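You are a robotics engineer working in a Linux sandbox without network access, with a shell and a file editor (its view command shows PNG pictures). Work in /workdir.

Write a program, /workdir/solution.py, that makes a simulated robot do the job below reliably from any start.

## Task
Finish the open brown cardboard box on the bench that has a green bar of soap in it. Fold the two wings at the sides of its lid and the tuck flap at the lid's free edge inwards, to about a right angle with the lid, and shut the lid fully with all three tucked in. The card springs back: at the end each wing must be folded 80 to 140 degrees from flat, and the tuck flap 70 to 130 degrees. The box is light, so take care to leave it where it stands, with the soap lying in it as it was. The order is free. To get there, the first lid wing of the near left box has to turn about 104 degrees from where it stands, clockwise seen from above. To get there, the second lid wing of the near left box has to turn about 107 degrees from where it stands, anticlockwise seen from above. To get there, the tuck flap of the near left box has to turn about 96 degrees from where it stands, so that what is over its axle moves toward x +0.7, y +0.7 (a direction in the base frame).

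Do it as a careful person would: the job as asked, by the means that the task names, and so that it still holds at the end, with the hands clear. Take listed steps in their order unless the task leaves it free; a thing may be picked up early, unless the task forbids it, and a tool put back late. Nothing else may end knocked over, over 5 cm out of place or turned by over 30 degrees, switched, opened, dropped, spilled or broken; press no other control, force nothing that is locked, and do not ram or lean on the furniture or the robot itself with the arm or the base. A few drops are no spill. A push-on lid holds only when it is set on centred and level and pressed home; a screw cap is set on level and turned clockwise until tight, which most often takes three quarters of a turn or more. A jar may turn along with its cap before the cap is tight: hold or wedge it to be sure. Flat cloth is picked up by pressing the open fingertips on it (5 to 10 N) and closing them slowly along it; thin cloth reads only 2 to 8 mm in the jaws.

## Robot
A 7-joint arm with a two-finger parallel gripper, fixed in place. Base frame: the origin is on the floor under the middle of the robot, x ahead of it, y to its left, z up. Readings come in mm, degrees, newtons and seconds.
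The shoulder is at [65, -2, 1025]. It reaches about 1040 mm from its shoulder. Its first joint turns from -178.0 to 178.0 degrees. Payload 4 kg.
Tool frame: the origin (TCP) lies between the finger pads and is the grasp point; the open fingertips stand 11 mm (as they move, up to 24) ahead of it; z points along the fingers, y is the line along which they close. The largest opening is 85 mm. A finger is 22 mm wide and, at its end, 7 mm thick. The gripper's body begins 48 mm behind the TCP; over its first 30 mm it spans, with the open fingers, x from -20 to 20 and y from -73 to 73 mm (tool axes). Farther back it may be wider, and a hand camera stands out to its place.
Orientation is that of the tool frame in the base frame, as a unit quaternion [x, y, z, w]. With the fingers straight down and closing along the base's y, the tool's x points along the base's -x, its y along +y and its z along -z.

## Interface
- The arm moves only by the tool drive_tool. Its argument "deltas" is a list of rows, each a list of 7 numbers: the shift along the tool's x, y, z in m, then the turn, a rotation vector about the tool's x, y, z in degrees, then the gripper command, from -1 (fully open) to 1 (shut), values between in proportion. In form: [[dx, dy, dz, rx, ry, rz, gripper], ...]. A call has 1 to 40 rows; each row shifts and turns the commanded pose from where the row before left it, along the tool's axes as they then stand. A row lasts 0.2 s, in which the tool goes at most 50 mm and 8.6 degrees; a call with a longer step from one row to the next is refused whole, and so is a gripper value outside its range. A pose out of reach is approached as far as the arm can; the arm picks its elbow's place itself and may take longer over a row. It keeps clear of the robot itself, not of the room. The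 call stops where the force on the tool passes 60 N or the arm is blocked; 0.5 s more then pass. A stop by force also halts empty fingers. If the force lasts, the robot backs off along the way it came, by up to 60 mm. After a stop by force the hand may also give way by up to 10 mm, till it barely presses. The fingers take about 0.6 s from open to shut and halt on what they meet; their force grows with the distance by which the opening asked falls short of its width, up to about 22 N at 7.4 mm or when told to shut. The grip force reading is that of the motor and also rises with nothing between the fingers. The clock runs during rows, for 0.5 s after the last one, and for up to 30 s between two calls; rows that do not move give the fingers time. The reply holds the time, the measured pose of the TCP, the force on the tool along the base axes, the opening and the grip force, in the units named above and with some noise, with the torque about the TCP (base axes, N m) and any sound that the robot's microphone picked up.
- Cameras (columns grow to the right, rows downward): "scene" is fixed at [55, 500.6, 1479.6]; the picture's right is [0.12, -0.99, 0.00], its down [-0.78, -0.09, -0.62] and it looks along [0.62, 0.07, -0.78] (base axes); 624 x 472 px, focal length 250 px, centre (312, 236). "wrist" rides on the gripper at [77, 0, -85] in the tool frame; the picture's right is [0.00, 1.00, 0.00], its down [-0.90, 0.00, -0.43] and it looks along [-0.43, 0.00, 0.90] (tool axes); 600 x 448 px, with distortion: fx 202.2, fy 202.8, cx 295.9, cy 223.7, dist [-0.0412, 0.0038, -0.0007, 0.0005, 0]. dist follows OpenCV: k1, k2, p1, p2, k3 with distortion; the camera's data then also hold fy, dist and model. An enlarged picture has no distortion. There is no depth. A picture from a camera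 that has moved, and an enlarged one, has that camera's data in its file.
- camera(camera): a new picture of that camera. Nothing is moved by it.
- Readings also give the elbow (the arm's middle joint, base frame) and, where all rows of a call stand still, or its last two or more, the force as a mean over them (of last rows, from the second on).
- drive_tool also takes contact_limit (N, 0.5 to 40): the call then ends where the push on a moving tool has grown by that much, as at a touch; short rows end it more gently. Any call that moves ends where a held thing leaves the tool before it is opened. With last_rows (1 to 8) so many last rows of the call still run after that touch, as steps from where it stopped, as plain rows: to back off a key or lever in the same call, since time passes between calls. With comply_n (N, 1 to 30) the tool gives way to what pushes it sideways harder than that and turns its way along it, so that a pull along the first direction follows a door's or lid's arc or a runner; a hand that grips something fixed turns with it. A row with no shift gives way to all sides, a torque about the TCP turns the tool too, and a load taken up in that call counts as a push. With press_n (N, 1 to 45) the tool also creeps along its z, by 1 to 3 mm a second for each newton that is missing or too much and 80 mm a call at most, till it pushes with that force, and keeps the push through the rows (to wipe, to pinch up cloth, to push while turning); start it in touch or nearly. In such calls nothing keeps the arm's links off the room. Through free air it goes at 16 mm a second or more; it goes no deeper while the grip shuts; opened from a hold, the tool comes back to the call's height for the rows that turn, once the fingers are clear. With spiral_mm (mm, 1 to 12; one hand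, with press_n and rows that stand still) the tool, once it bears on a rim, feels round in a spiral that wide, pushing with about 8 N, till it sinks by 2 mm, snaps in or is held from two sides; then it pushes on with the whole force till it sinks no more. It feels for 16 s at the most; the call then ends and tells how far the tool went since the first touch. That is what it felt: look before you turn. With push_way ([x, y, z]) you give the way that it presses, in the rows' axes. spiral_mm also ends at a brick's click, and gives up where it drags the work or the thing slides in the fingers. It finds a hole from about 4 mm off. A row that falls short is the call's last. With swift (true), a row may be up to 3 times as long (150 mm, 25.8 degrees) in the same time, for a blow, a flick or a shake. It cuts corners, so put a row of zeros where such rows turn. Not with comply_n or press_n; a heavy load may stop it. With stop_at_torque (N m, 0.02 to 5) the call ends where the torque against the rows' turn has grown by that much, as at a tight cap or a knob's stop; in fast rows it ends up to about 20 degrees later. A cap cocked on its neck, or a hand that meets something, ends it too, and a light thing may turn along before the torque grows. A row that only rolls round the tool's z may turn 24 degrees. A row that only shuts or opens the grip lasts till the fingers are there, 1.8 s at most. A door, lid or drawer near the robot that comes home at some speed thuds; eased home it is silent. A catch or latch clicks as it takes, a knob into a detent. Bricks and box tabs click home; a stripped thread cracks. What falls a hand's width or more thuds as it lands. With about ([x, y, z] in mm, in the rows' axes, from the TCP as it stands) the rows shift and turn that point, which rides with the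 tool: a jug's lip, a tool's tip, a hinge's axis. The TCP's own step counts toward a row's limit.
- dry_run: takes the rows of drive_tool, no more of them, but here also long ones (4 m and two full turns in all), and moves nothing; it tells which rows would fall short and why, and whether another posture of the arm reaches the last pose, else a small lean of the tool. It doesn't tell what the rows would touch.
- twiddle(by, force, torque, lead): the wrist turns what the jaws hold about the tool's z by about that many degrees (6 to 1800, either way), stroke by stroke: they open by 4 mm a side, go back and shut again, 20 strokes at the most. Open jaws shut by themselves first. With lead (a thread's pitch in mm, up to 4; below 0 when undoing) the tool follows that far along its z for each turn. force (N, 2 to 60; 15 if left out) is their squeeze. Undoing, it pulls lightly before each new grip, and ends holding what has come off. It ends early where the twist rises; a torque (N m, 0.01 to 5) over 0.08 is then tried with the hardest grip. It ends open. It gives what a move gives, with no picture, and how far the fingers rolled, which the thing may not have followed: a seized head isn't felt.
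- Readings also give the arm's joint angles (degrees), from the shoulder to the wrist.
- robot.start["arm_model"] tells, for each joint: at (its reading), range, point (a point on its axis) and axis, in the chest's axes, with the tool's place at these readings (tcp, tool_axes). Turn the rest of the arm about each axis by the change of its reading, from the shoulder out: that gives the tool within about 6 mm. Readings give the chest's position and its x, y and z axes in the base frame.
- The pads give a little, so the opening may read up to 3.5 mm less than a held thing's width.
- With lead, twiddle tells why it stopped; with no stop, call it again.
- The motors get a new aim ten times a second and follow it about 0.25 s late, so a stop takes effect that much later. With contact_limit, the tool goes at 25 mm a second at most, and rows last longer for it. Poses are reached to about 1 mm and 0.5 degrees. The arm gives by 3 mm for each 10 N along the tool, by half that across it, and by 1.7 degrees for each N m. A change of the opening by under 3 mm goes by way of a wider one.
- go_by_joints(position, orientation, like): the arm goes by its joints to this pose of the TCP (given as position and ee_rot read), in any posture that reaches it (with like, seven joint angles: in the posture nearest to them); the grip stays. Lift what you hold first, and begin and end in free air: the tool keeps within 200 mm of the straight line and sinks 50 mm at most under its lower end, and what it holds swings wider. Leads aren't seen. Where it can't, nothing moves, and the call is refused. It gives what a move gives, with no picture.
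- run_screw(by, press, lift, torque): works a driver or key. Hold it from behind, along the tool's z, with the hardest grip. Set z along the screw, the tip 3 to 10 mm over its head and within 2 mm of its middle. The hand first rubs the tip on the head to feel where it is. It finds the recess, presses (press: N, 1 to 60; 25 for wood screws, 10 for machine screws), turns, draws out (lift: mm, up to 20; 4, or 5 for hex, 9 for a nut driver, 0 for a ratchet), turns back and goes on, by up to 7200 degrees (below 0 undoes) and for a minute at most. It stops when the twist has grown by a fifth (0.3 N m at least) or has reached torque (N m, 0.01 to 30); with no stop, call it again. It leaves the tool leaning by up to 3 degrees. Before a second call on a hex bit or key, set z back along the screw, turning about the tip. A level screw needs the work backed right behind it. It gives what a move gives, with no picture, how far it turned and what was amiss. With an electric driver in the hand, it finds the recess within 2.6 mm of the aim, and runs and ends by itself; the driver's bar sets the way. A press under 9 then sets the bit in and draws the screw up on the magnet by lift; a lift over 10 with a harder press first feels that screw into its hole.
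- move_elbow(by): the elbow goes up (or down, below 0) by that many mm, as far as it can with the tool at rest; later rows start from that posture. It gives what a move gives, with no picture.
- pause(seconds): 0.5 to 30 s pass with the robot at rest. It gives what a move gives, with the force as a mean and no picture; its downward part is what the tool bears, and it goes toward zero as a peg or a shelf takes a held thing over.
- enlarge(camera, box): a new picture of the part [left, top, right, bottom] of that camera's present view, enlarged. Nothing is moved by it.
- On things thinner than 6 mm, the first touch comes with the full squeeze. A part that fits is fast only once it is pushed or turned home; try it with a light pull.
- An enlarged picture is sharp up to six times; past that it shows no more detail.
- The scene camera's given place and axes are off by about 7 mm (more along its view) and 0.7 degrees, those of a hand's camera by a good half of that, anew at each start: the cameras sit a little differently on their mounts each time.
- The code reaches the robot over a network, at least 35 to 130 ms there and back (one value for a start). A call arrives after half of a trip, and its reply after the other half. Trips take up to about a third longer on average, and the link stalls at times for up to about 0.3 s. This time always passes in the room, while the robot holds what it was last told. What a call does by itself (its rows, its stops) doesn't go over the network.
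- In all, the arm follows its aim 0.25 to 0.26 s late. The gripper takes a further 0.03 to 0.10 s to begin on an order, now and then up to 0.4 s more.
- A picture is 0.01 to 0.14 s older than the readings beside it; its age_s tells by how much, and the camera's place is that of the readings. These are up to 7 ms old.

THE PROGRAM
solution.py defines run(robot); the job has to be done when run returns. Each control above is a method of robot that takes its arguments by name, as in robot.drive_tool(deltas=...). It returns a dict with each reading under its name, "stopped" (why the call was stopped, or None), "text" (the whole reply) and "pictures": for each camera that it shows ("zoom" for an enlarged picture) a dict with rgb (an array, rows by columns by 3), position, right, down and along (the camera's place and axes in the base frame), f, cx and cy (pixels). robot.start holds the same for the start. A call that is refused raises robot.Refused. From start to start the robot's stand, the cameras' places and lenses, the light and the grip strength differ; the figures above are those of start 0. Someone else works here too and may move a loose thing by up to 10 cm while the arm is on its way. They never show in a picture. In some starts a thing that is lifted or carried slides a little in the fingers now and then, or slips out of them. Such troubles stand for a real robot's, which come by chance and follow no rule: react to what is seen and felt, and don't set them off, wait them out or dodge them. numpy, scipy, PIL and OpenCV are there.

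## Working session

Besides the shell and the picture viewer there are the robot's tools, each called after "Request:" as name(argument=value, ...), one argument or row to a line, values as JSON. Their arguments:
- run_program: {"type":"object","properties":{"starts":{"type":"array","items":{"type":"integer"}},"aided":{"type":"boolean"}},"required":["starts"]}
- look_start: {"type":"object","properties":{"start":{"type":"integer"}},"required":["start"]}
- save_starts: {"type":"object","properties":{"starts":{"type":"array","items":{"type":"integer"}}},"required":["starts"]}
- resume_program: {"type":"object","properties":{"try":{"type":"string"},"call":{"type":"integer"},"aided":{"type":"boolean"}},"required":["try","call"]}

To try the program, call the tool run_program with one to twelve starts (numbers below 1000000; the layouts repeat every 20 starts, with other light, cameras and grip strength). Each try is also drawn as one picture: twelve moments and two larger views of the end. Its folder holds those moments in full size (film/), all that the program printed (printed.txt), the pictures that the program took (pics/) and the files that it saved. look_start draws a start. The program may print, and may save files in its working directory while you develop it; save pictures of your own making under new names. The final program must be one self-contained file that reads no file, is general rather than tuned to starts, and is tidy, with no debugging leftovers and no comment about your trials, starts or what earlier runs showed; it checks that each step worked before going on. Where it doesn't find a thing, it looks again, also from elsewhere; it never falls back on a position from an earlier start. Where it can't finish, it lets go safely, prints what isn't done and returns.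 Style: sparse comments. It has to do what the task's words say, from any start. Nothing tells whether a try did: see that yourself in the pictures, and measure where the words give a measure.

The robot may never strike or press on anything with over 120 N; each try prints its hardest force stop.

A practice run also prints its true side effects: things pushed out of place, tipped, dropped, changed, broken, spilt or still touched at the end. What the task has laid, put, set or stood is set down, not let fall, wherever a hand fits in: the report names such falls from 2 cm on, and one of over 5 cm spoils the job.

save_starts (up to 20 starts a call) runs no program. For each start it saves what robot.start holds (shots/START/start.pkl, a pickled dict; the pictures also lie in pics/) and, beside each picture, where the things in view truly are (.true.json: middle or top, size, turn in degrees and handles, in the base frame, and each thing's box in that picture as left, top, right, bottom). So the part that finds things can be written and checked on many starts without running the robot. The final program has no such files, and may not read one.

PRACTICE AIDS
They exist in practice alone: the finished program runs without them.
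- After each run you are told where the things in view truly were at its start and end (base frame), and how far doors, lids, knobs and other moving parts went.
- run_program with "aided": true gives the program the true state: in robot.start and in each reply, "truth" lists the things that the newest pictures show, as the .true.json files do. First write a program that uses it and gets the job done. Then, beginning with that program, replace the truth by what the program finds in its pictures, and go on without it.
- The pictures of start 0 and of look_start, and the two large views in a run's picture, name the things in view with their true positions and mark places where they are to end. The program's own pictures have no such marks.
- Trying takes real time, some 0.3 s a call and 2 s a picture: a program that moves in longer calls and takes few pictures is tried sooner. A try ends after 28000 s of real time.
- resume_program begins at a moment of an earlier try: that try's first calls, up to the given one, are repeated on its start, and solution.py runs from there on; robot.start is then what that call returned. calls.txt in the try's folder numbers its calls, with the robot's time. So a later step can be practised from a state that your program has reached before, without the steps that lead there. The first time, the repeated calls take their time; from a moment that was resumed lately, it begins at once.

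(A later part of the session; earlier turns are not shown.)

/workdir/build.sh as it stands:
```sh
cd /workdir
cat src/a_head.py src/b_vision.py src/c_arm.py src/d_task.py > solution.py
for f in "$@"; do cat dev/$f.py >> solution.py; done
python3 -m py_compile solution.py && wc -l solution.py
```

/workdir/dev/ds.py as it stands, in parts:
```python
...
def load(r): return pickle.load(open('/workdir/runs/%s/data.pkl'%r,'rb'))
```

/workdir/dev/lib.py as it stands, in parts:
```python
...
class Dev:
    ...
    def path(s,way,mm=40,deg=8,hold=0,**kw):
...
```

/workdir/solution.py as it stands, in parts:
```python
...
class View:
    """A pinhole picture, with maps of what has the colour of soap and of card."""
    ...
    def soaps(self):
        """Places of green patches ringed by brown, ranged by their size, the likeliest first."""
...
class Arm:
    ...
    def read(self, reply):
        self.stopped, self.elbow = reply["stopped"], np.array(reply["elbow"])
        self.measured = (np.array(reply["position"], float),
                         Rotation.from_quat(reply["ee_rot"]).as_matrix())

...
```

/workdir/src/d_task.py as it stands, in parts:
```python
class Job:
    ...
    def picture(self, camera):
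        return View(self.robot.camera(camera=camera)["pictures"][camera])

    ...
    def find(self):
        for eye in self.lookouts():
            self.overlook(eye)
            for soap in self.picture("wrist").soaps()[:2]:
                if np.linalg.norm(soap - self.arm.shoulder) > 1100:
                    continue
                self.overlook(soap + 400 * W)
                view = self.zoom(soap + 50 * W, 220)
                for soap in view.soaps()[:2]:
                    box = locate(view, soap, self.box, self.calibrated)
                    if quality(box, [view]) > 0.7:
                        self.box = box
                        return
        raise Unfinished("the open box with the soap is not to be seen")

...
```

View /workdir/dev/final_montage2.png

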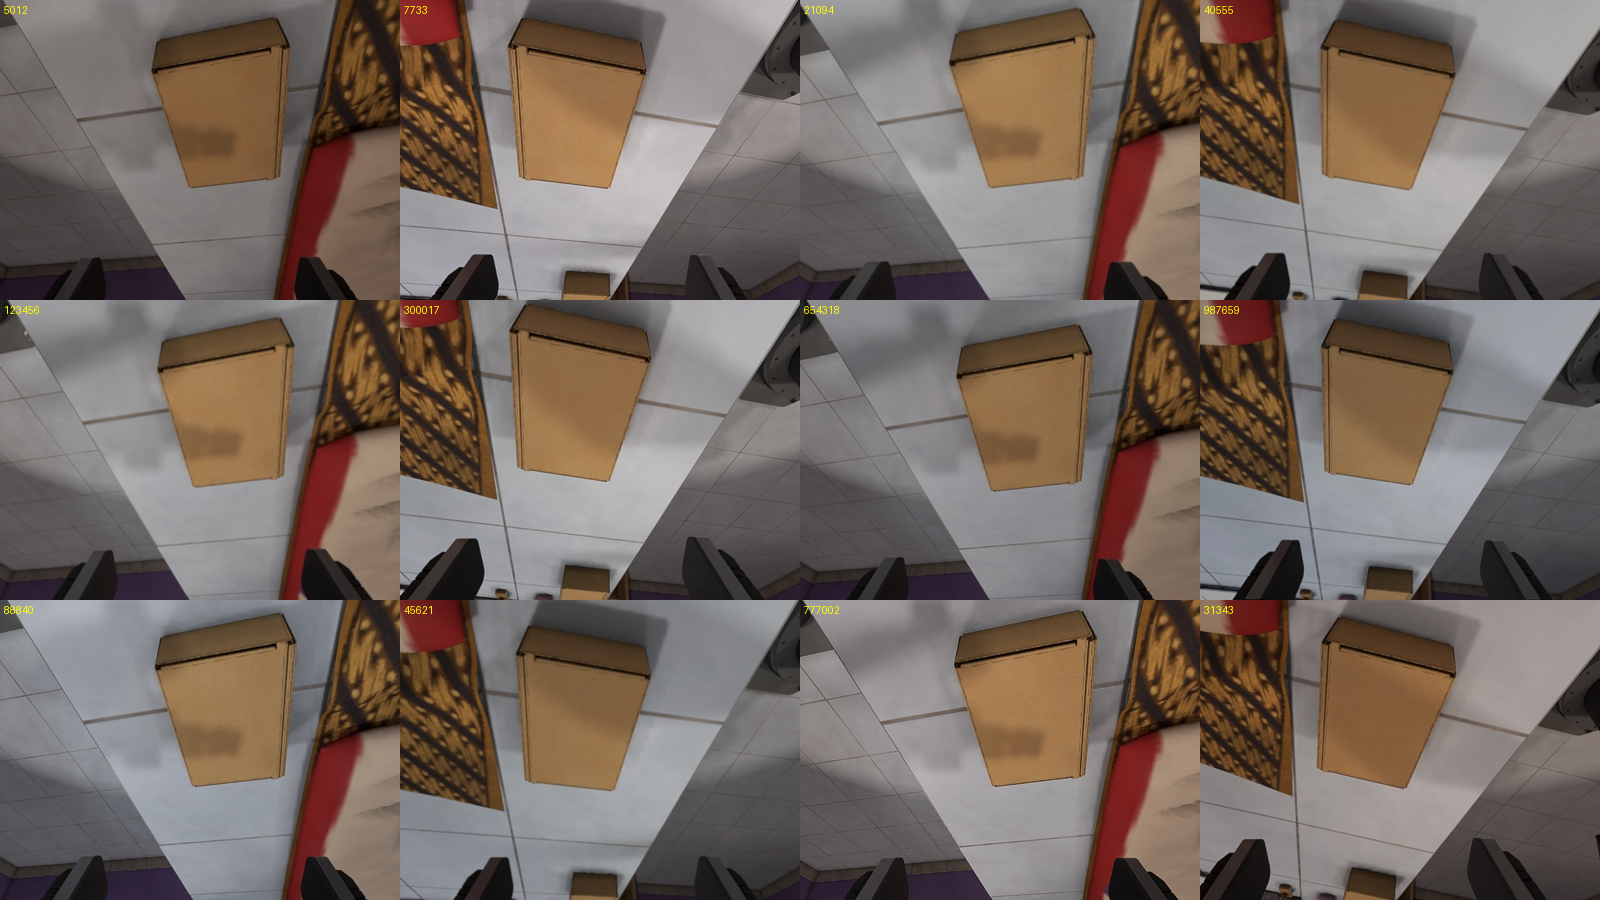

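View /workdir/dev/m5012.png

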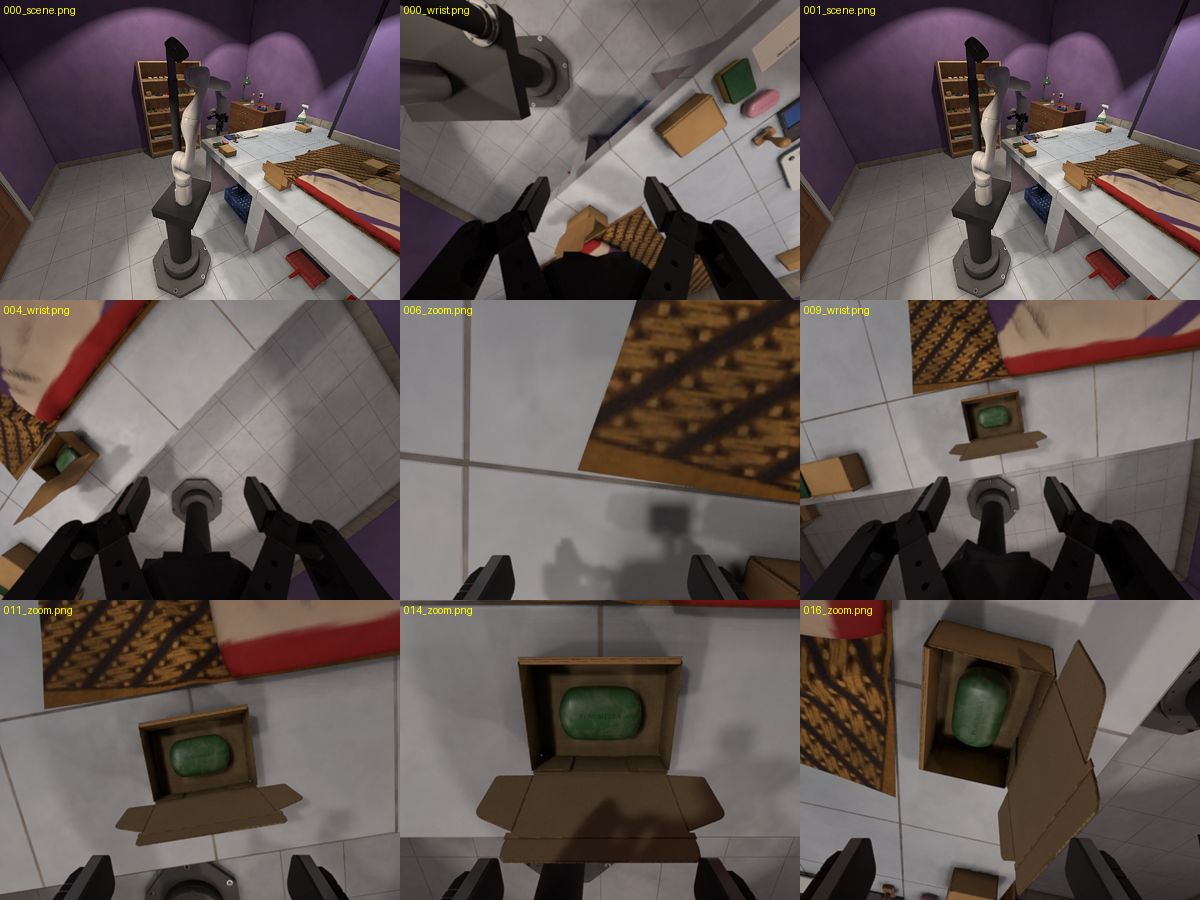

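```bash
cd /workdir && python3 - <<'EOF'
import glob, json, numpy as np
for f in sorted(glob.glob("runs/016_start5012/pics/*.json"))[:9]:
    d=json.load(open(f)); print(f.split('/')[-1], np.round(d["position"]), np.round(d["along"],2))
print()
for r in sorted(glob.glob("runs/01[56]_start*")):
    fs=sorted(glob.glob(r+"/pics/*.json"))
    sc=json.load(open(r+"/pics/000_scene.json")); w=json.load(open(r+"/pics/000_wrist.json"))
    ws=[json.load(open(f)) for f in fs if f.endswith("wrist.json")][1]
    z=[json.load(open(f)) for f in fs if f.endswith("zoom.json")][0]
    print(r[9:].ljust(12), np.round(sc["position"]), round(sc["f"]), "| start", np.round(w["position"]), "| look", np.round(ws["position"]), "| zoom", np.round(z["position"]))
EOF
ls shots | tr '\n' ' '
```

```text
000_scene.json [ 398. -643. 1482.] [-0.3   0.83 -0.47]
000_wrist.json [  77.  433. 1121.] [ 0.43 -0.   -0.9 ]
001_scene.json [ 398. -643. 1482.] [-0.3   0.83 -0.47]
004_wrist.json [ 710.   -0. 1121.] [-0.2  -0.01 -0.98]
006_zoom.json [541. 611. 909.] [-0.12 -0.16 -0.98]
009_wrist.json [ 592.  371. 1121.] [-0.16 -0.12 -0.98]
011_zoom.json [ 601.  387. 1110.] [-0.16 -0.12 -0.98]
014_zoom.json [ 638.  426. 1043.] [-0.34 -0.33 -0.88]
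016_zoom.json [722. 272. 988.] [-0.56  0.5  -0.66]

start100     [ 221.  645. 1320.] 251 | start [ 384.  288. 1143.] | look [ 595.  406. 1144.] | zoom [ 601.  386. 1119.]
start101     [ 226.  646. 1321.] 246 | start [ 300.    4. 1207.] | look [ 517.  463. 1207.] | zoom [ 536.  455. 1101.]
start102     [  55.  496. 1481.] 285 | start [ 383.  -12. 1204.] | look [ 675.  424. 1204.] | zoom [ 558.  425. 1120.]
start103     [ 224.  644. 1481.] 238 | start [ 201.  254. 1216.] | look [ 582.  404. 1216.] | zoom [ 607.  388. 1094.]
start104     [  57.  649. 1482.] 250 | start [ 412.  119. 1139.] | look [ 534.  460. 1138.] | zoom [ 534.  459. 1120.]
start105     [ 219.  647. 1479.] 234 | start [ 311.  234. 1217.] | look [ 550.  431. 1217.] | zoom [ 571.  426. 1110.]
start106     [  54.  646. 1320.] 301 | start [ 202.  366. 1144.] | look [ 654.  363. 1143.] | zoom [ 596.  390. 1115.]
start107     [  54.  646. 1480.] 267 | start [ 410.  241. 1150.] | look [ 516.  467. 1150.] | zoom [ 524.  452. 1117.]
start108     [ 220.  644. 1320.] 306 | start [ 464.  173. 1148.] | look [ 565.  446. 1148.] | zoom [ 571.  425. 1102.]
start109     [ 223.  644. 1321.] 273 | start [ 321.  231. 1198.] | look [ 589.  400. 1198.] | zoom [ 606.  390. 1117.]
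start110     [  56.  501. 1480.] 297 | start [  99.  332. 1204.] | look [ 643.  462. 1204.] | zoom [ 523.  452. 1084.]
start111     [ 225.  647. 1320.] 279 | start [ 242.  332. 1162.] | look [ 562.  420. 1161.] | zoom [ 562.  432. 1116.]
start123456  [  55.  648. 1320.] 298 | start [  53.  416. 1154.] | look [ 629.  406. 1155.] | zoom [ 566.  422. 1113.]
start21094   [  53.  645. 1320.] 315 | start [ 205.  362. 1122.] | look [ 607.  414. 1122.] | zoom [ 564.  426. 1129.]
start300017  [  53.  644. 1321.] 316 | start [ 284.  262. 1145.] | look [ 611.  399. 1144.] | zoom [ 564.  435. 1118.]
start31343   [  54.  495. 1481.] 277 | start [ 395.  -49. 1179.] | look [ 681.  377. 1180.] | zoom [ 591.  392. 1095.]
start40555   [ 222.  646. 1319.] 311 | start [  95.  427. 1125.] | look [ 571.  436. 1163.] | zoom [ 564.  423. 1121.]
start45621   [  56.  497. 1481.] 291 | start [ 380.   54. 1187.] | look [ 599.  483. 1187.] | zoom [ 524.  455. 1114.]
start5012    [ 398. -643. 1482.] 252 | start [  77.  433. 1121.] | look [ 710.   -0. 1121.] | zoom [541. 611. 909.]
start654318  [  51.  644. 1321.] 267 | start [ 230.  322. 1197.] | look [ 624.  403. 1196.] | zoom [ 559.  421. 1113.]
start7733    [ 222.  644. 1480.] 282 | start [ 340.  194. 1170.] | look [ 526.  455. 1173.] | zoom [ 528.  464. 1120.]
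start777002  [  55.  648. 1320.] 258 | start [ 146.  422. 1147.] | look [ 602.  410. 1146.] | zoom [ 568.  424. 1129.]
start88840   [  54.  644. 1322.] 270 | start [ 410.  242. 1182.] | look [ 648.  366. 1182.] | zoom [ 603.  389. 1118.]
start987659  [  55.  648. 1320.] 254 | start [ 296.  269. 1173.] | look [ 631.  409. 1173.] | zoom [ 562.  427. 1102.]
0 1 10 11 12 13 14 15 16 17 18 19 2 3 4 5 6 7 8 9 
```

Request:
save_starts(
  starts=[200001,200034,200067,200100,200133,200166,200199,200232,200265,200298,200331,200364,200397,200430,200463,200496,200529,200562,200595,200628],
)

```text
shots/200001: start.pkl, pics/000_scene.true.json, pics/000_wrist.true.json
shots/200034: start.pkl, pics/000_scene.true.json, pics/000_wrist.true.json
shots/200067: start.pkl, pics/000_scene.true.json, pics/000_wrist.true.json
shots/200100: start.pkl, pics/000_scene.true.json, pics/000_wrist.true.json
shots/200133: start.pkl, pics/000_scene.true.json, pics/000_wrist.true.json
shots/200166: start.pkl, pics/000_scene.true.json, pics/000_wrist.true.json
shots/200199: start.pkl, pics/000_scene.true.json, pics/000_wrist.true.json
shots/200232: start.pkl, pics/000_scene.true.json, pics/000_wrist.true.json
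shots/200265: start.pkl, pics/000_scene.true.json, pics/000_wrist.true.json
shots/200298: start.pkl, pics/000_scene.true.json, pics/000_wrist.true.json
shots/200331: start.pkl, pics/000_scene.true.json, pics/000_wrist.true.json
shots/200364: start.pkl, pics/000_scene.true.json, pics/000_wrist.true.json
shots/200397: start.pkl, pics/000_scene.true.json, pics/000_wrist.true.json
shots/200430: start.pkl, pics/000_scene.true.json, pics/000_wrist.true.json
shots/200463: start.pkl, pics/000_scene.true.json, pics/000_wrist.true.json
shots/200496: start.pkl, pics/000_scene.true.json, pics/000_wrist.true.json
shots/200529: start.pkl, pics/000_scene.true.json, pics/000_wrist.true.json
shots/200562: start.pkl, pics/000_scene.true.json, pics/000_wrist.true.json
shots/200595: start.pkl, pics/000_scene.true.json, pics/000_wrist.true.json
shots/200628: start.pkl, pics/000_scene.true.json, pics/000_wrist.true.json
```

```bash
cd /workdir && cat > dev/scenes.py <<'EOF'
import glob, json, pickle, sys, numpy as np
sys.path.insert(0, "/workdir")
import solution as S
from PIL import Image, ImageDraw
dirs=sorted(glob.glob("shots/*"), key=lambda d:int(d.split('/')[-1]))
W,H=312,236
new=[d for d in dirs if int(d.split('/')[-1])>=int(sys.argv[1])][:20]
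m=Image.new("RGB",(W*5,H*4))
for d in dirs:
    st=pickle.load(open(d+"/start.pkl","rb"))
    v=S.View(st["pictures"]["scene"])
    c=v.soaps()
    print(d[6:].ljust(7), np.round(v.place), "wrist z", round(st["pictures"]["wrist"]["position"][2]), [np.round(v.place+0.88*(x-v.place)).astype(int).tolist() for x in c])
    if d in new:
        i=new.index(d)
        im=Image.fromarray(st["pictures"]["scene"]["rgb"]).resize((W,H))
        ImageDraw.Draw(im).text((4,4),d[6:],fill=(255,255,0))
        m.paste(im,((i%5)*W,(i//5)*H))
m.save("dev/scenes.png")
EOF
python3 dev/scenes.py 200000
```

```text
0       [  55.  501. 1480.] wrist z 1203 [[683, 365, 603]]
1       [  55.  650. 1480.] wrist z 1149 [[523, 458, 740]]
2       [ 224.  645. 1321.] wrist z 1148 [[576, 434, 754]]
3       [  52.  495. 1480.] wrist z 1136 [[687, 369, 617]]
4       [ 224.  646. 1480.] wrist z 1215 [[515, 470, 786]]
5       [ 226.  646. 1322.] wrist z 1163 [[551, 422, 761]]
6       [  54.  494. 1482.] wrist z 1168 [[705, 395, 598]]
7       [  56.  646. 1482.] wrist z 1113 [[508, 481, 778]]
8       [  55.  498. 1480.] wrist z 1142 [[658, 434, 604]]
9       [ 220.  645. 1480.] wrist z 1169 [[577, 394, 775]]
10      [  55.  650. 1480.] wrist z 1144 [[527, 454, 739]]
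11      [  54.  647. 1319.] wrist z 1168 [[624, 400, 665]]
12      [  56.  647. 1321.] wrist z 1134 [[687, 336, 671]]
13      [  55.  648. 1480.] wrist z 1194 [[509, 480, 747]]
14      [  52.  647. 1318.] wrist z 1118 [[615, 397, 677]]
15      [  54.  644. 1481.] wrist z 1112 [[562, 439, 755]]
16      [ 223.  645. 1480.] wrist z 1176 [[550, 440, 756]]
17      [  55.  648. 1480.] wrist z 1140 [[579, 416, 728]]
18      [  56.  499. 1480.] wrist z 1175 [[660, 417, 604]]
19      [  54.  645. 1321.] wrist z 1194 [[598, 416, 695]]
200001  [ 219.  645. 1480.] wrist z 1190 [[519, 481, 757]]
200034  [ 402. -493. 1483.] wrist z 1193 []
200067  [ 222.  644. 1321.] wrist z 1123 [[520, 465, 755]]
200100  [ 224.  646. 1320.] wrist z 1144 [[612, 380, 719]]
200133  [  57.  502. 1481.] wrist z 1146 [[634, 474, 592]]
200166  [ 223.  495. 1320.] wrist z 1144 [[587, 391, 744]]
200199  [  53.  645. 1320.] wrist z 1146 [[603, 406, 712]]
200232  [ 400. -494. 1481.] wrist z 1113 []
200265  [  55.  645. 1322.] wrist z 1122 [[613, 427, 689]]
200298  [  54.  651. 1479.] wrist z 1159 [[555, 423, 750]]
200331  [  52.  644. 1481.] wrist z 1139 [[567, 429, 750]]
200364  [ 219.  646. 1319.] wrist z 1158 [[535, 469, 761]]
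200397  [ 219.  646. 1479.] wrist z 1127 [[541, 454, 788]]
200430  [  53.  498. 1478.] wrist z 1202 [[636, 453, 566]]
200463  [  57.  647. 1322.] wrist z 1186 [[712, 338, 629]]
200496  [ 224.  645. 1321.] wrist z 1123 [[553, 447, 754]]
200529  [ 224.  646. 1480.] wrist z 1209 [[576, 402, 777]]
200562  [  56.  646. 1322.] wrist z 1142 [[597, 402, 695]]
200595  [ 226.  647. 1481.] wrist z 1124 [[544, 429, 756]]
200628  [ 225.  646. 1481.] wrist z 1182 [[563, 438, 768]]
```

View /workdir/dev/scenes.png

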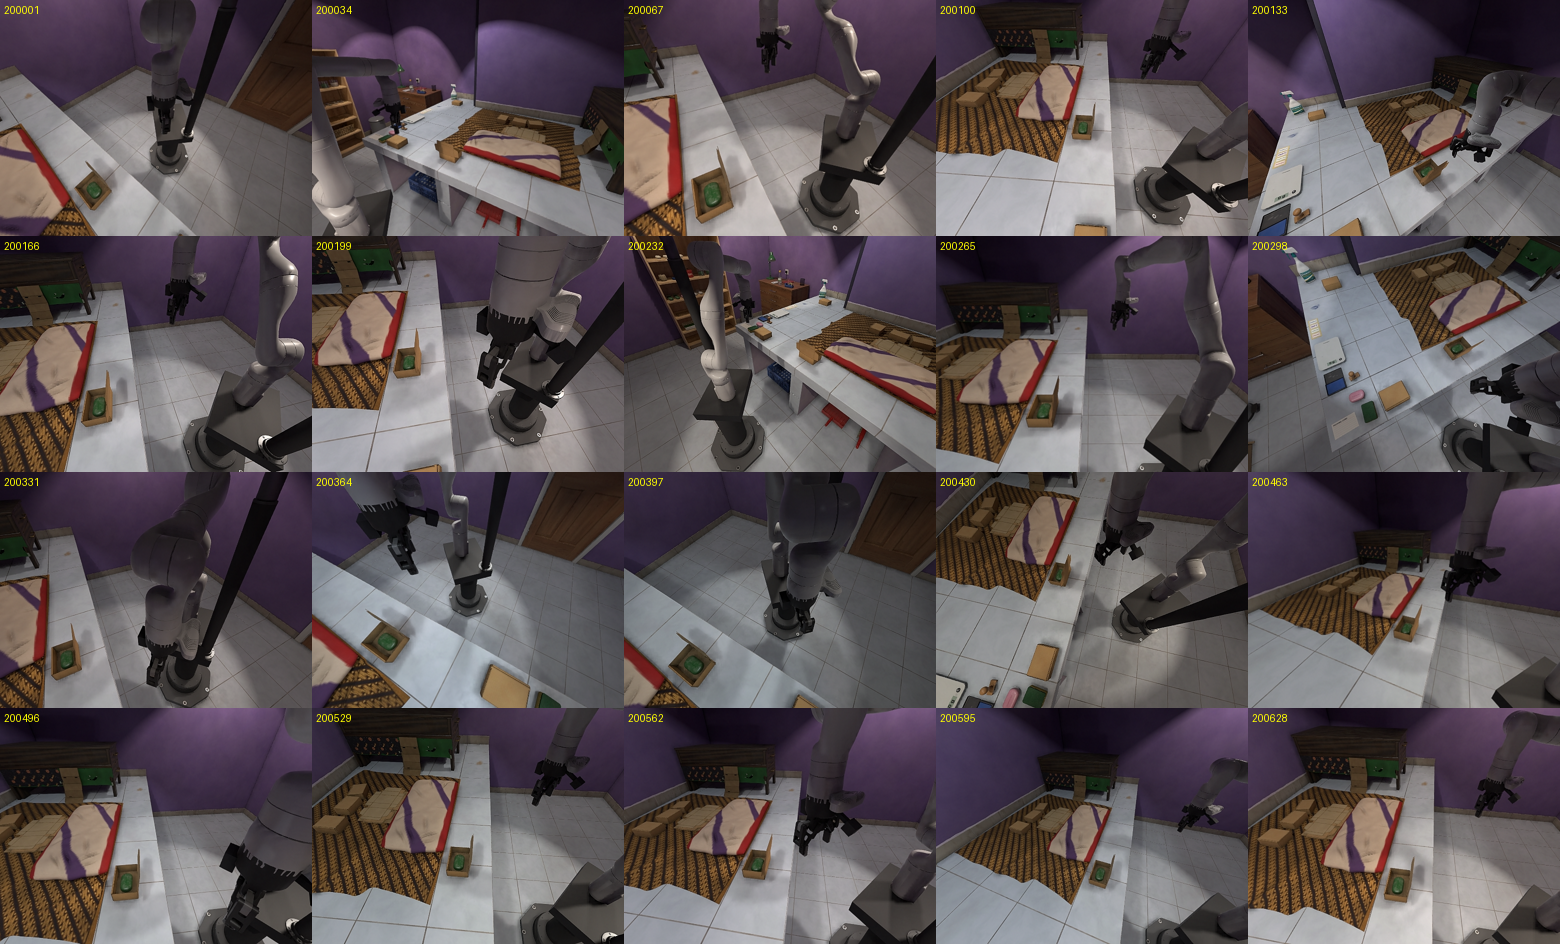

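```bash
cd /workdir && python3 - <<'EOF'
def sub(path, old, new):
    s = open(path).read()
    assert s.count(old) == 1, (path, old, s.count(old))
    open(path, "w").write(s.replace(old, new))
sub("src/d_task.py", """            for soap in self.picture("wrist").soaps()[:2]:
                if np.linalg""", """            wide = self.picture("wrist")
            for soap in wide.soaps()[:2]:
                # Its range is unsure, so the camera goes no lower till the box is found.
                soap = wide.place + (soap - wide.place) * 400 / max((wide.place - soap)[2], 400)
                if np.linalg""")
EOF
sh build.sh && grep -n "def find(self)" -A 20 solution.py
```

```text
708 solution.py
517:    def find(self):
518-        for eye in self.lookouts():
519-            self.overlook(eye)
520-            wide = self.picture("wrist")
521-            for soap in wide.soaps()[:2]:
522-                # Its range is unsure, so the camera goes no lower till the box is found.
523-                soap = wide.place + (soap - wide.place) * 400 / max((wide.place - soap)[2], 400)
524-                if np.linalg.norm(soap - self.arm.shoulder) > 1100:
525-                    continue
526-                self.overlook(soap + 400 * W)
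527-                view = self.zoom(soap + 50 * W, 220)
528-                for soap in view.soaps()[:2]:
529-                    box = locate(view, soap, self.box, self.calibrated)
530-                    if quality(box, [view]) > 0.7:
531-                        self.box = box
532-                        return
533-        raise Unfinished("the open box with the soap is not to be seen")
534-
535-    def look(self):
536-        """Measures the box from the front and both sides, and finds it afresh if it isn't there."""
537-        for _ in range(4):
```

Request:
run_program(
  starts=[5012,200034,200232,200529,200430],
)

```text
start 5012: the program ran to its end; ended at 183 s after 79 calls; force stops 0; side effects: none; picture: runs/018_start5012/film.png
truly, at the start (base frame, mm): first lid wing of the near left box middle [499.0, 409.0, 819.0], turned to 6.0 degrees (shut 90.0, open 0.0); second lid wing of the near left box middle [620.0, 287.0, 819.0], turned to 3.0 degrees (shut 90.0, open 0.0); tuck flap of the near left box middle [553.0, 341.0, 884.0], turned to 4.0 degrees (shut 90.0, open 0.0); lid of the near left box middle [558.0, 347.0, 823.0], turned to -8.0 degrees (shut 90.0, open -10.0); rim fold of the spare box middle [144.0, 660.0, 775.0], turned to 89.9 degrees (shut 90.0, open 0.0); tuck flap of the spare box middle [147.0, 663.0, 762.0], turned to 90.0 degrees (shut 90.0, open 0.0); first lid wing of the spare box middle [235.0, 652.0, 757.0], turned to 90.0 degrees (shut 90.0, open 0.0); first side wall of the spare box middle [231.0, 645.0, 748.0], turned to 89.1 degrees (shut 90.0, open 0.0); front wall of the spare box middle [142.0, 659.0, 748.0], turned to 89.6 degrees (shut 90.0, open 0.0); lid of the spare box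 middle [182.0, 699.0, 775.0], turned to 90.0 degrees (shut 90.0, open -10.0); back wall of the spare box middle [218.0, 734.0, 748.0], turned to 90.0 degrees (shut 90.0, open 0.0); second side wall of the spare box middle [129.0, 748.0, 748.0], turned to 89.1 degrees (shut 90.0, open 0.0)
truly, at the end (base frame, mm): first lid wing of the near left box middle [549.0, 426.0, 758.0], turned to 108.3 degrees (shut 90.0, open 0.0); tuck flap of the near left box middle [630.0, 417.0, 762.0], turned to 112.5 degrees (shut 90.0, open 0.0); lid of the near left box middle [599.0, 385.0, 775.0], turned to 89.1 degrees (shut 90.0, open -10.0); rim fold of the near left box middle [636.0, 423.0, 775.0], turned to 89.9 degrees (shut 90.0, open 0.0); first side wall of the near left box middle [548.0, 436.0, 748.0], turned to 89.1 degrees (shut 90.0, open 0.0); first back ear of the near left box middle [528.0, 386.0, 748.0], turned to 93.2 degrees (shut 90.0, open 0.0); first front ear of the near left box middle [598.0, 459.0, 749.0], turned to 89.1 degrees (shut 90.0, open 0.0); back wall of the near left box middle [564.0, 348.0, 748.0], turned to 90.9 degrees (shut 90.0, open 0.0); locking flap of the near left box middle [634.0, 422.0, 748.0], turned to 89.9 degrees (shut 90.0, open 0.0); front wall of the near left box middle [637.0, 425.0, 748.0], turned to 89.4 degrees (shut 90.0, open 0.0); cardboard box middle [600.0, 386.0, 721.0], turned 46.0 degrees; second side wall of the near left box middle [653.0, 336.0, 748.0], turned to 89.1 degrees (shut 90.0, open 0.0); first side wall of the spare box middle [231.0, 645.0, 748.0], turned to 89.1 degrees (shut 90.0, open 0.0)
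truly, parts that move: first lid wing of the near left box turns from 90 (shut) to 0 (open) degrees: 6 at the start, 6 to 108.3 on the way, 108.3 at the end; second lid wing of the near left box turns from 90 (shut) to 0 (open) degrees: 3 at the start, 3 to 108.6 on the way, 108.6 at the end; tuck flap of the near left box turns from 90 (shut) to 0 (open) degrees: 4 at the start, 2.7 to 123.2 on the way, 112.5 at the end; lid of the near left box turns from 90 (shut) to -10 (open) degrees: -8 at the start, -14.9 to 89.1 on the way, 89.1 at the end; rim fold of the spare box turns from 90 (shut) to 0 (open) degrees: 89.9 at the start, 89.9 to 89.9 on the way, 89.9 at the end; tuck flap of the spare box turns from 90 (shut) to 0 (open) degrees: 90 at the start, 90 to 90 on the way, 90 at the end; first lid wing of the spare box turns from 90 (shut) to 0 (open) degrees: 90 at the start, 90 to 90 on the way, 90 at the end; first side wall of the spare box turns from 90 (shut) to 0 (open) degrees: 89.1 at the start, 89.1 to 89.1 on the way, 89.1 at the end
The box is shut, with its wings and tuck flap inside.

start 200034: the program ran to its end; ended at 188 s after 79 calls; force stops 0; side effects: none; picture: runs/018_start200034/film.png
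truly, at the start (base frame, mm): first lid wing of the near left box middle [464.0, 445.0, 819.0], turned to 6.0 degrees (shut 90.0, open 0.0); second lid wing of the near left box middle [585.0, 322.0, 819.0], turned to 3.0 degrees (shut 90.0, open 0.0); tuck flap of the near left box middle [517.0, 376.0, 884.0], turned to 4.0 degrees (shut 90.0, open 0.0); lid of the near left box middle [523.0, 382.0, 823.0], turned to -8.0 degrees (shut 90.0, open -10.0)
truly, at the end (base frame, mm): first lid wing of the near left box middle [514.0, 463.0, 758.0], turned to 108.7 degrees (shut 90.0, open 0.0); tuck flap of the near left box middle [596.0, 453.0, 762.0], turned to 104.4 degrees (shut 90.0, open 0.0); lid of the near left box middle [563.0, 420.0, 775.0], turned to 89.1 degrees (shut 90.0, open -10.0); rim fold of the near left box middle [601.0, 458.0, 775.0], turned to 89.9 degrees (shut 90.0, open 0.0); first side wall of the near left box middle [513.0, 473.0, 748.0], turned to 89.1 degrees (shut 90.0, open 0.0); first back ear of the near left box middle [492.0, 423.0, 748.0], turned to 92.6 degrees (shut 90.0, open 0.0); first front ear of the near left box middle [564.0, 495.0, 749.0], turned to 89.2 degrees (shut 90.0, open 0.0); back wall of the near left box middle [527.0, 385.0, 748.0], turned to 90.9 degrees (shut 90.0, open 0.0); locking flap of the near left box middle [599.0, 457.0, 748.0], turned to 89.9 degrees (shut 90.0, open 0.0); front wall of the near left box middle [602.0, 460.0, 748.0], turned to 89.5 degrees (shut 90.0, open 0.0); cardboard box middle [564.0, 422.0, 721.0], turned 45.0 degrees; second side wall of the near left box middle [616.0, 371.0, 748.0], turned to 89.1 degrees (shut 90.0, open 0.0); first side wall of the spare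 box middle [196.0, 681.0, 748.0], turned to 89.1 degrees (shut 90.0, open 0.0)
truly, parts that move: first lid wing of the near left box turns from 90 (shut) to 0 (open) degrees: 6 at the start, 6 to 109.4 on the way, 108.7 at the end; second lid wing of the near left box turns from 90 (shut) to 0 (open) degrees: 3 at the start, 3 to 110.8 on the way, 110.8 at the end; tuck flap of the near left box turns from 90 (shut) to 0 (open) degrees: 4 at the start, 2.5 to 115.4 on the way, 104.4 at the end; lid of the near left box turns from 90 (shut) to -10 (open) degrees: -8 at the start, -9.7 to 89.1 on the way, 89.1 at the end; rim fold of the near left box turns from 90 (shut) to 0 (open) degrees: 90 at the start, 89.9 to 90 on the way, 89.9 at the end; back wall of the near left box turns from 90 (shut) to 0 (open) degrees: 90 at the start, 84.2 to 91 on the way, 90.9 at the end; second side wall of the near left box turns from 90 (shut) to 0 (open) degrees: 90.5 at the start, 89.1 to 90.5 on the way, 89.1 at the end; locking flap of the near left box turns from 90 (shut) to 0 (open) degrees: 90 at the start, 89.9 to 90 on the way, 89.9 at the end
The box is shut, with its wings and tuck flap inside.

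start 200232: the program ran to its end; ended at 183 s after 80 calls; force stops 0; side effects: none; picture: runs/018_start200232/film.png
truly, at the start (base frame, mm): first lid wing of the near left box middle [499.0, 409.0, 819.0], turned to 6.0 degrees (shut 90.0, open 0.0); second lid wing of the near left box middle [620.0, 287.0, 819.0], turned to 3.0 degrees (shut 90.0, open 0.0); tuck flap of the near left box middle [553.0, 341.0, 884.0], turned to 4.0 degrees (shut 90.0, open 0.0); lid of the near left box middle [558.0, 347.0, 823.0], turned to -8.0 degrees (shut 90.0, open -10.0); rim fold of the spare box middle [144.0, 660.0, 775.0], turned to 89.9 degrees (shut 90.0, open 0.0); tuck flap of the spare box middle [147.0, 663.0, 762.0], turned to 90.0 degrees (shut 90.0, open 0.0); front wall of the spare box middle [142.0, 659.0, 748.0], turned to 89.6 degrees (shut 90.0, open 0.0); first lid wing of the spare box middle [235.0, 652.0, 757.0], turned to 90.0 degrees (shut 90.0, open 0.0); first side wall of the spare box middle [231.0, 645.0, 748.0], turned to 89.1 degrees (shut 90.0, open 0.0); lid of the spare box middle [182.0, 699.0, 775.0], turned to 90.0 degrees (shut 90.0, open -10.0); back wall of the spare box middle [218.0, 734.0, 748.0], turned to 90.0 degrees (shut 90.0, open 0.0); second side wall of the spare box middle [129.0, 748.0, 748.0], turned to 89.1 degrees (shut 90.0, open 0.0)
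truly, at the end (base frame, mm): first lid wing of the near left box middle [549.0, 429.0, 758.0], turned to 110.6 degrees (shut 90.0, open 0.0); tuck flap of the near left box middle [630.0, 419.0, 762.0], turned to 109.8 degrees (shut 90.0, open 0.0); lid of the near left box middle [598.0, 387.0, 775.0], turned to 89.1 degrees (shut 90.0, open -10.0); rim fold of the near left box middle [636.0, 425.0, 775.0], turned to 89.9 degrees (shut 90.0, open 0.0); first side wall of the near left box middle [548.0, 440.0, 748.0], turned to 89.1 degrees (shut 90.0, open 0.0); first back ear of the near left box middle [528.0, 389.0, 748.0], turned to 92.7 degrees (shut 90.0, open 0.0); first front ear of the near left box middle [599.0, 462.0, 749.0], turned to 89.2 degrees (shut 90.0, open 0.0); back wall of the near left box middle [563.0, 351.0, 748.0], turned to 90.9 degrees (shut 90.0, open 0.0); locking flap of the near left box middle [634.0, 423.0, 748.0], turned to 89.9 degrees (shut 90.0, open 0.0); front wall of the near left box middle [637.0, 427.0, 748.0], turned to 89.5 degrees (shut 90.0, open 0.0); cardboard box middle [600.0, 389.0, 721.0], turned 45.0 degrees; second side wall of the near left box middle [652.0, 338.0, 748.0], turned to 89.1 degrees (shut 90.0, open 0.0); first side wall of the spare box middle [231.0, 645.0, 748.0], turned to 89.1 degrees (shut 90.0, open 0.0)
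truly, parts that move: first lid wing of the near left box turns from 90 (shut) to 0 (open) degrees: 6 at the start, 6 to 110.6 on the way, 110.6 at the end; second lid wing of the near left box turns from 90 (shut) to 0 (open) degrees: 3 at the start, 3 to 110.3 on the way, 110.3 at the end; tuck flap of the near left box turns from 90 (shut) to 0 (open) degrees: 4 at the start, 2.6 to 120.8 on the way, 109.8 at the end; lid of the near left box turns from 90 (shut) to -10 (open) degrees: -8 at the start, -12.5 to 89.1 on the way, 89.1 at the end; rim fold of the spare box turns from 90 (shut) to 0 (open) degrees: 89.9 at the start, 89.9 to 89.9 on the way, 89.9 at the end; tuck flap of the spare box turns from 90 (shut) to 0 (open) degrees: 90 at the start, 90 to 90 on the way, 90 at the end; front wall of the spare box turns from 90 (shut) to 0 (open) degrees: 89.6 at the start, 89.6 to 89.6 on the way, 89.6 at the end; first lid wing of the spare box turns from 90 (shut) to 0 (open) degrees: 90 at the start, 90 to 90 on the way, 90 at the end
The box is shut, with its wings and tuck flap inside.

start 200529: the program ran to its end; ended at 188 s after 79 calls; force stops 0; side effects: none; picture: runs/018_start200529/film.png
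truly, at the start (base frame, mm): first lid wing of the near left box middle [499.0, 409.0, 819.0], turned to 6.0 degrees (shut 90.0, open 0.0); second lid wing of the near left box middle [620.0, 287.0, 819.0], turned to 3.0 degrees (shut 90.0, open 0.0); tuck flap of the near left box middle [553.0, 341.0, 884.0], turned to 4.0 degrees (shut 90.0, open 0.0); lid of the near left box middle [558.0, 347.0, 823.0], turned to -8.0 degrees (shut 90.0, open -10.0)
truly, at the end (base frame, mm): first lid wing of the near left box middle [549.0, 430.0, 758.0], turned to 110.9 degrees (shut 90.0, open 0.0); tuck flap of the near left box middle [630.0, 419.0, 762.0], turned to 110.3 degrees (shut 90.0, open 0.0); lid of the near left box middle [597.0, 387.0, 775.0], turned to 89.1 degrees (shut 90.0, open -10.0); rim fold of the near left box middle [636.0, 425.0, 775.0], turned to 89.9 degrees (shut 90.0, open 0.0); first side wall of the near left box middle [548.0, 441.0, 748.0], turned to 89.1 degrees (shut 90.0, open 0.0); first back ear of the near left box middle [527.0, 391.0, 748.0], turned to 93.0 degrees (shut 90.0, open 0.0); first front ear of the near left box middle [599.0, 462.0, 749.0], turned to 89.2 degrees (shut 90.0, open 0.0); back wall of the near left box middle [561.0, 352.0, 748.0], turned to 90.9 degrees (shut 90.0, open 0.0); locking flap of the near left box middle [634.0, 423.0, 748.0], turned to 89.9 degrees (shut 90.0, open 0.0); front wall of the near left box middle [637.0, 426.0, 748.0], turned to 89.5 degrees (shut 90.0, open 0.0); cardboard box middle [599.0, 389.0, 721.0], turned 45.0 degrees; second side wall of the near left box middle [650.0, 337.0, 748.0], turned to 89.1 degrees (shut 90.0, open 0.0)
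truly, parts that move: first lid wing of the near left box turns from 90 (shut) to 0 (open) degrees: 6 at the start, 6 to 110.9 on the way, 110.9 at the end; second lid wing of the near left box turns from 90 (shut) to 0 (open) degrees: 3 at the start, 3 to 108.2 on the way, 108.1 at the end; tuck flap of the near left box turns from 90 (shut) to 0 (open) degrees: 4 at the start, 3.7 to 120.9 on the way, 110.3 at the end; lid of the near left box turns from 90 (shut) to -10 (open) degrees: -8 at the start, -15.8 to 89.1 on the way, 89.1 at the end; rim fold of the near left box turns from 90 (shut) to 0 (open) degrees: 90 at the start, 89.9 to 90 on the way, 89.9 at the end; back wall of the near left box turns from 90 (shut) to 0 (open) degrees: 90 at the start, 88.9 to 91 on the way, 90.9 at the end; first side wall of the near left box turns from 90 (shut) to 0 (open) degrees: 90.5 at the start, 89.1 to 90.5 on the way, 89.1 at the end; locking flap of the near left box turns from 90 (shut) to 0 (open) degrees: 90 at the start, 89.9 to 90 on the way, 89.9 at the end
The box is shut, with its wings and tuck flap inside.

start 200430: the program ran to its end; ended at 189 s after 79 calls; force stops 0; side effects: none; picture: runs/018_start200430/film.png
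truly, at the start (base frame, mm): first lid wing of the near left box middle [428.0, 480.0, 819.0], turned to 6.0 degrees (shut 90.0, open 0.0); second lid wing of the near left box middle [550.0, 357.0, 819.0], turned to 3.0 degrees (shut 90.0, open 0.0); tuck flap of the near left box middle [482.0, 412.0, 884.0], turned to 4.0 degrees (shut 90.0, open 0.0); lid of the near left box middle [488.0, 417.0, 823.0], turned to -8.0 degrees (shut 90.0, open -10.0)
truly, at the end (base frame, mm): first lid wing of the near left box middle [479.0, 501.0, 758.0], turned to 110.2 degrees (shut 90.0, open 0.0); tuck flap of the near left box middle [560.0, 489.0, 762.0], turned to 111.8 degrees (shut 90.0, open 0.0); lid of the near left box middle [528.0, 458.0, 775.0], turned to 89.1 degrees (shut 90.0, open -10.0); rim fold of the near left box middle [566.0, 495.0, 775.0], turned to 89.9 degrees (shut 90.0, open 0.0); first side wall of the near left box middle [478.0, 511.0, 748.0], turned to 89.1 degrees (shut 90.0, open 0.0); first back ear of the near left box middle [457.0, 462.0, 748.0], turned to 93.1 degrees (shut 90.0, open 0.0); first front ear of the near left box middle [529.0, 532.0, 749.0], turned to 89.1 degrees (shut 90.0, open 0.0); back wall of the near left box middle [491.0, 422.0, 748.0], turned to 91.0 degrees (shut 90.0, open 0.0); locking flap of the near left box middle [564.0, 494.0, 748.0], turned to 89.9 degrees (shut 90.0, open 0.0); front wall of the near left box middle [567.0, 497.0, 748.0], turned to 89.4 degrees (shut 90.0, open 0.0); cardboard box middle [529.0, 459.0, 721.0], turned 44.0 degrees; second side wall of the near left box middle [580.0, 408.0, 748.0], turned to 89.1 degrees (shut 90.0, open 0.0); first side wall of the spare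 box middle [161.0, 716.0, 748.0], turned to 89.1 degrees (shut 90.0, open 0.0)
truly, parts that move: first lid wing of the near left box turns from 90 (shut) to 0 (open) degrees: 6 at the start, 6 to 110.2 on the way, 110.2 at the end; second lid wing of the near left box turns from 90 (shut) to 0 (open) degrees: 3 at the start, 3 to 111.5 on the way, 111.5 at the end; tuck flap of the near left box turns from 90 (shut) to 0 (open) degrees: 4 at the start, 2.8 to 122.3 on the way, 111.8 at the end; lid of the near left box turns from 90 (shut) to -10 (open) degrees: -8 at the start, -13.2 to 89.1 on the way, 89.1 at the end; rim fold of the near left box turns from 90 (shut) to 0 (open) degrees: 90 at the start, 89.9 to 90 on the way, 89.9 at the end; second side wall of the near left box turns from 90 (shut) to 0 (open) degrees: 90.5 at the start, 89.1 to 90.5 on the way, 89.1 at the end; locking flap of the near left box turns from 90 (shut) to 0 (open) degrees: 90 at the start, 89.9 to 90 on the way, 89.9 at the end; back wall of the near left box turns from 90 (shut) to 0 (open) degrees: 90 at the start, 89.1 to 91 on the way, 91 at the end
The box is shut, with its wings and tuck flap inside.
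```

```bash
cd /workdir && python3 - <<'EOF'
import glob, json, numpy as np
for r in sorted(glob.glob("runs/018_start*")):
    fs=sorted(glob.glob(r+"/pics/*.json"))
    w=[json.load(open(f)) for f in fs if f.endswith("wrist.json")]
    z=[json.load(open(f)) for f in fs if f.endswith("zoom.json")][0]
    print(r[9:].ljust(12), [np.round(x["position"]).astype(int).tolist() for x in w], "zoom", np.round(z["position"]))
EOF
```

```text
start200034  [[182, 272, 1193], [710, 0, 1193]] zoom [ 580.  376. 1193.]
start200232  [[59, 439, 1113], [710, 0, 1113]] zoom [ 600.  409. 1113.]
start200430  [[173, 282, 1202], [641, 452, 1201]] zoom [ 550.  460. 1201.]
start200529  [[346, 117, 1209], [576, 403, 1209]] zoom [ 605.  384. 1209.]
start5012    [[77, 433, 1121], [709, 0, 1121]] zoom [ 599.  400. 1121.]
```

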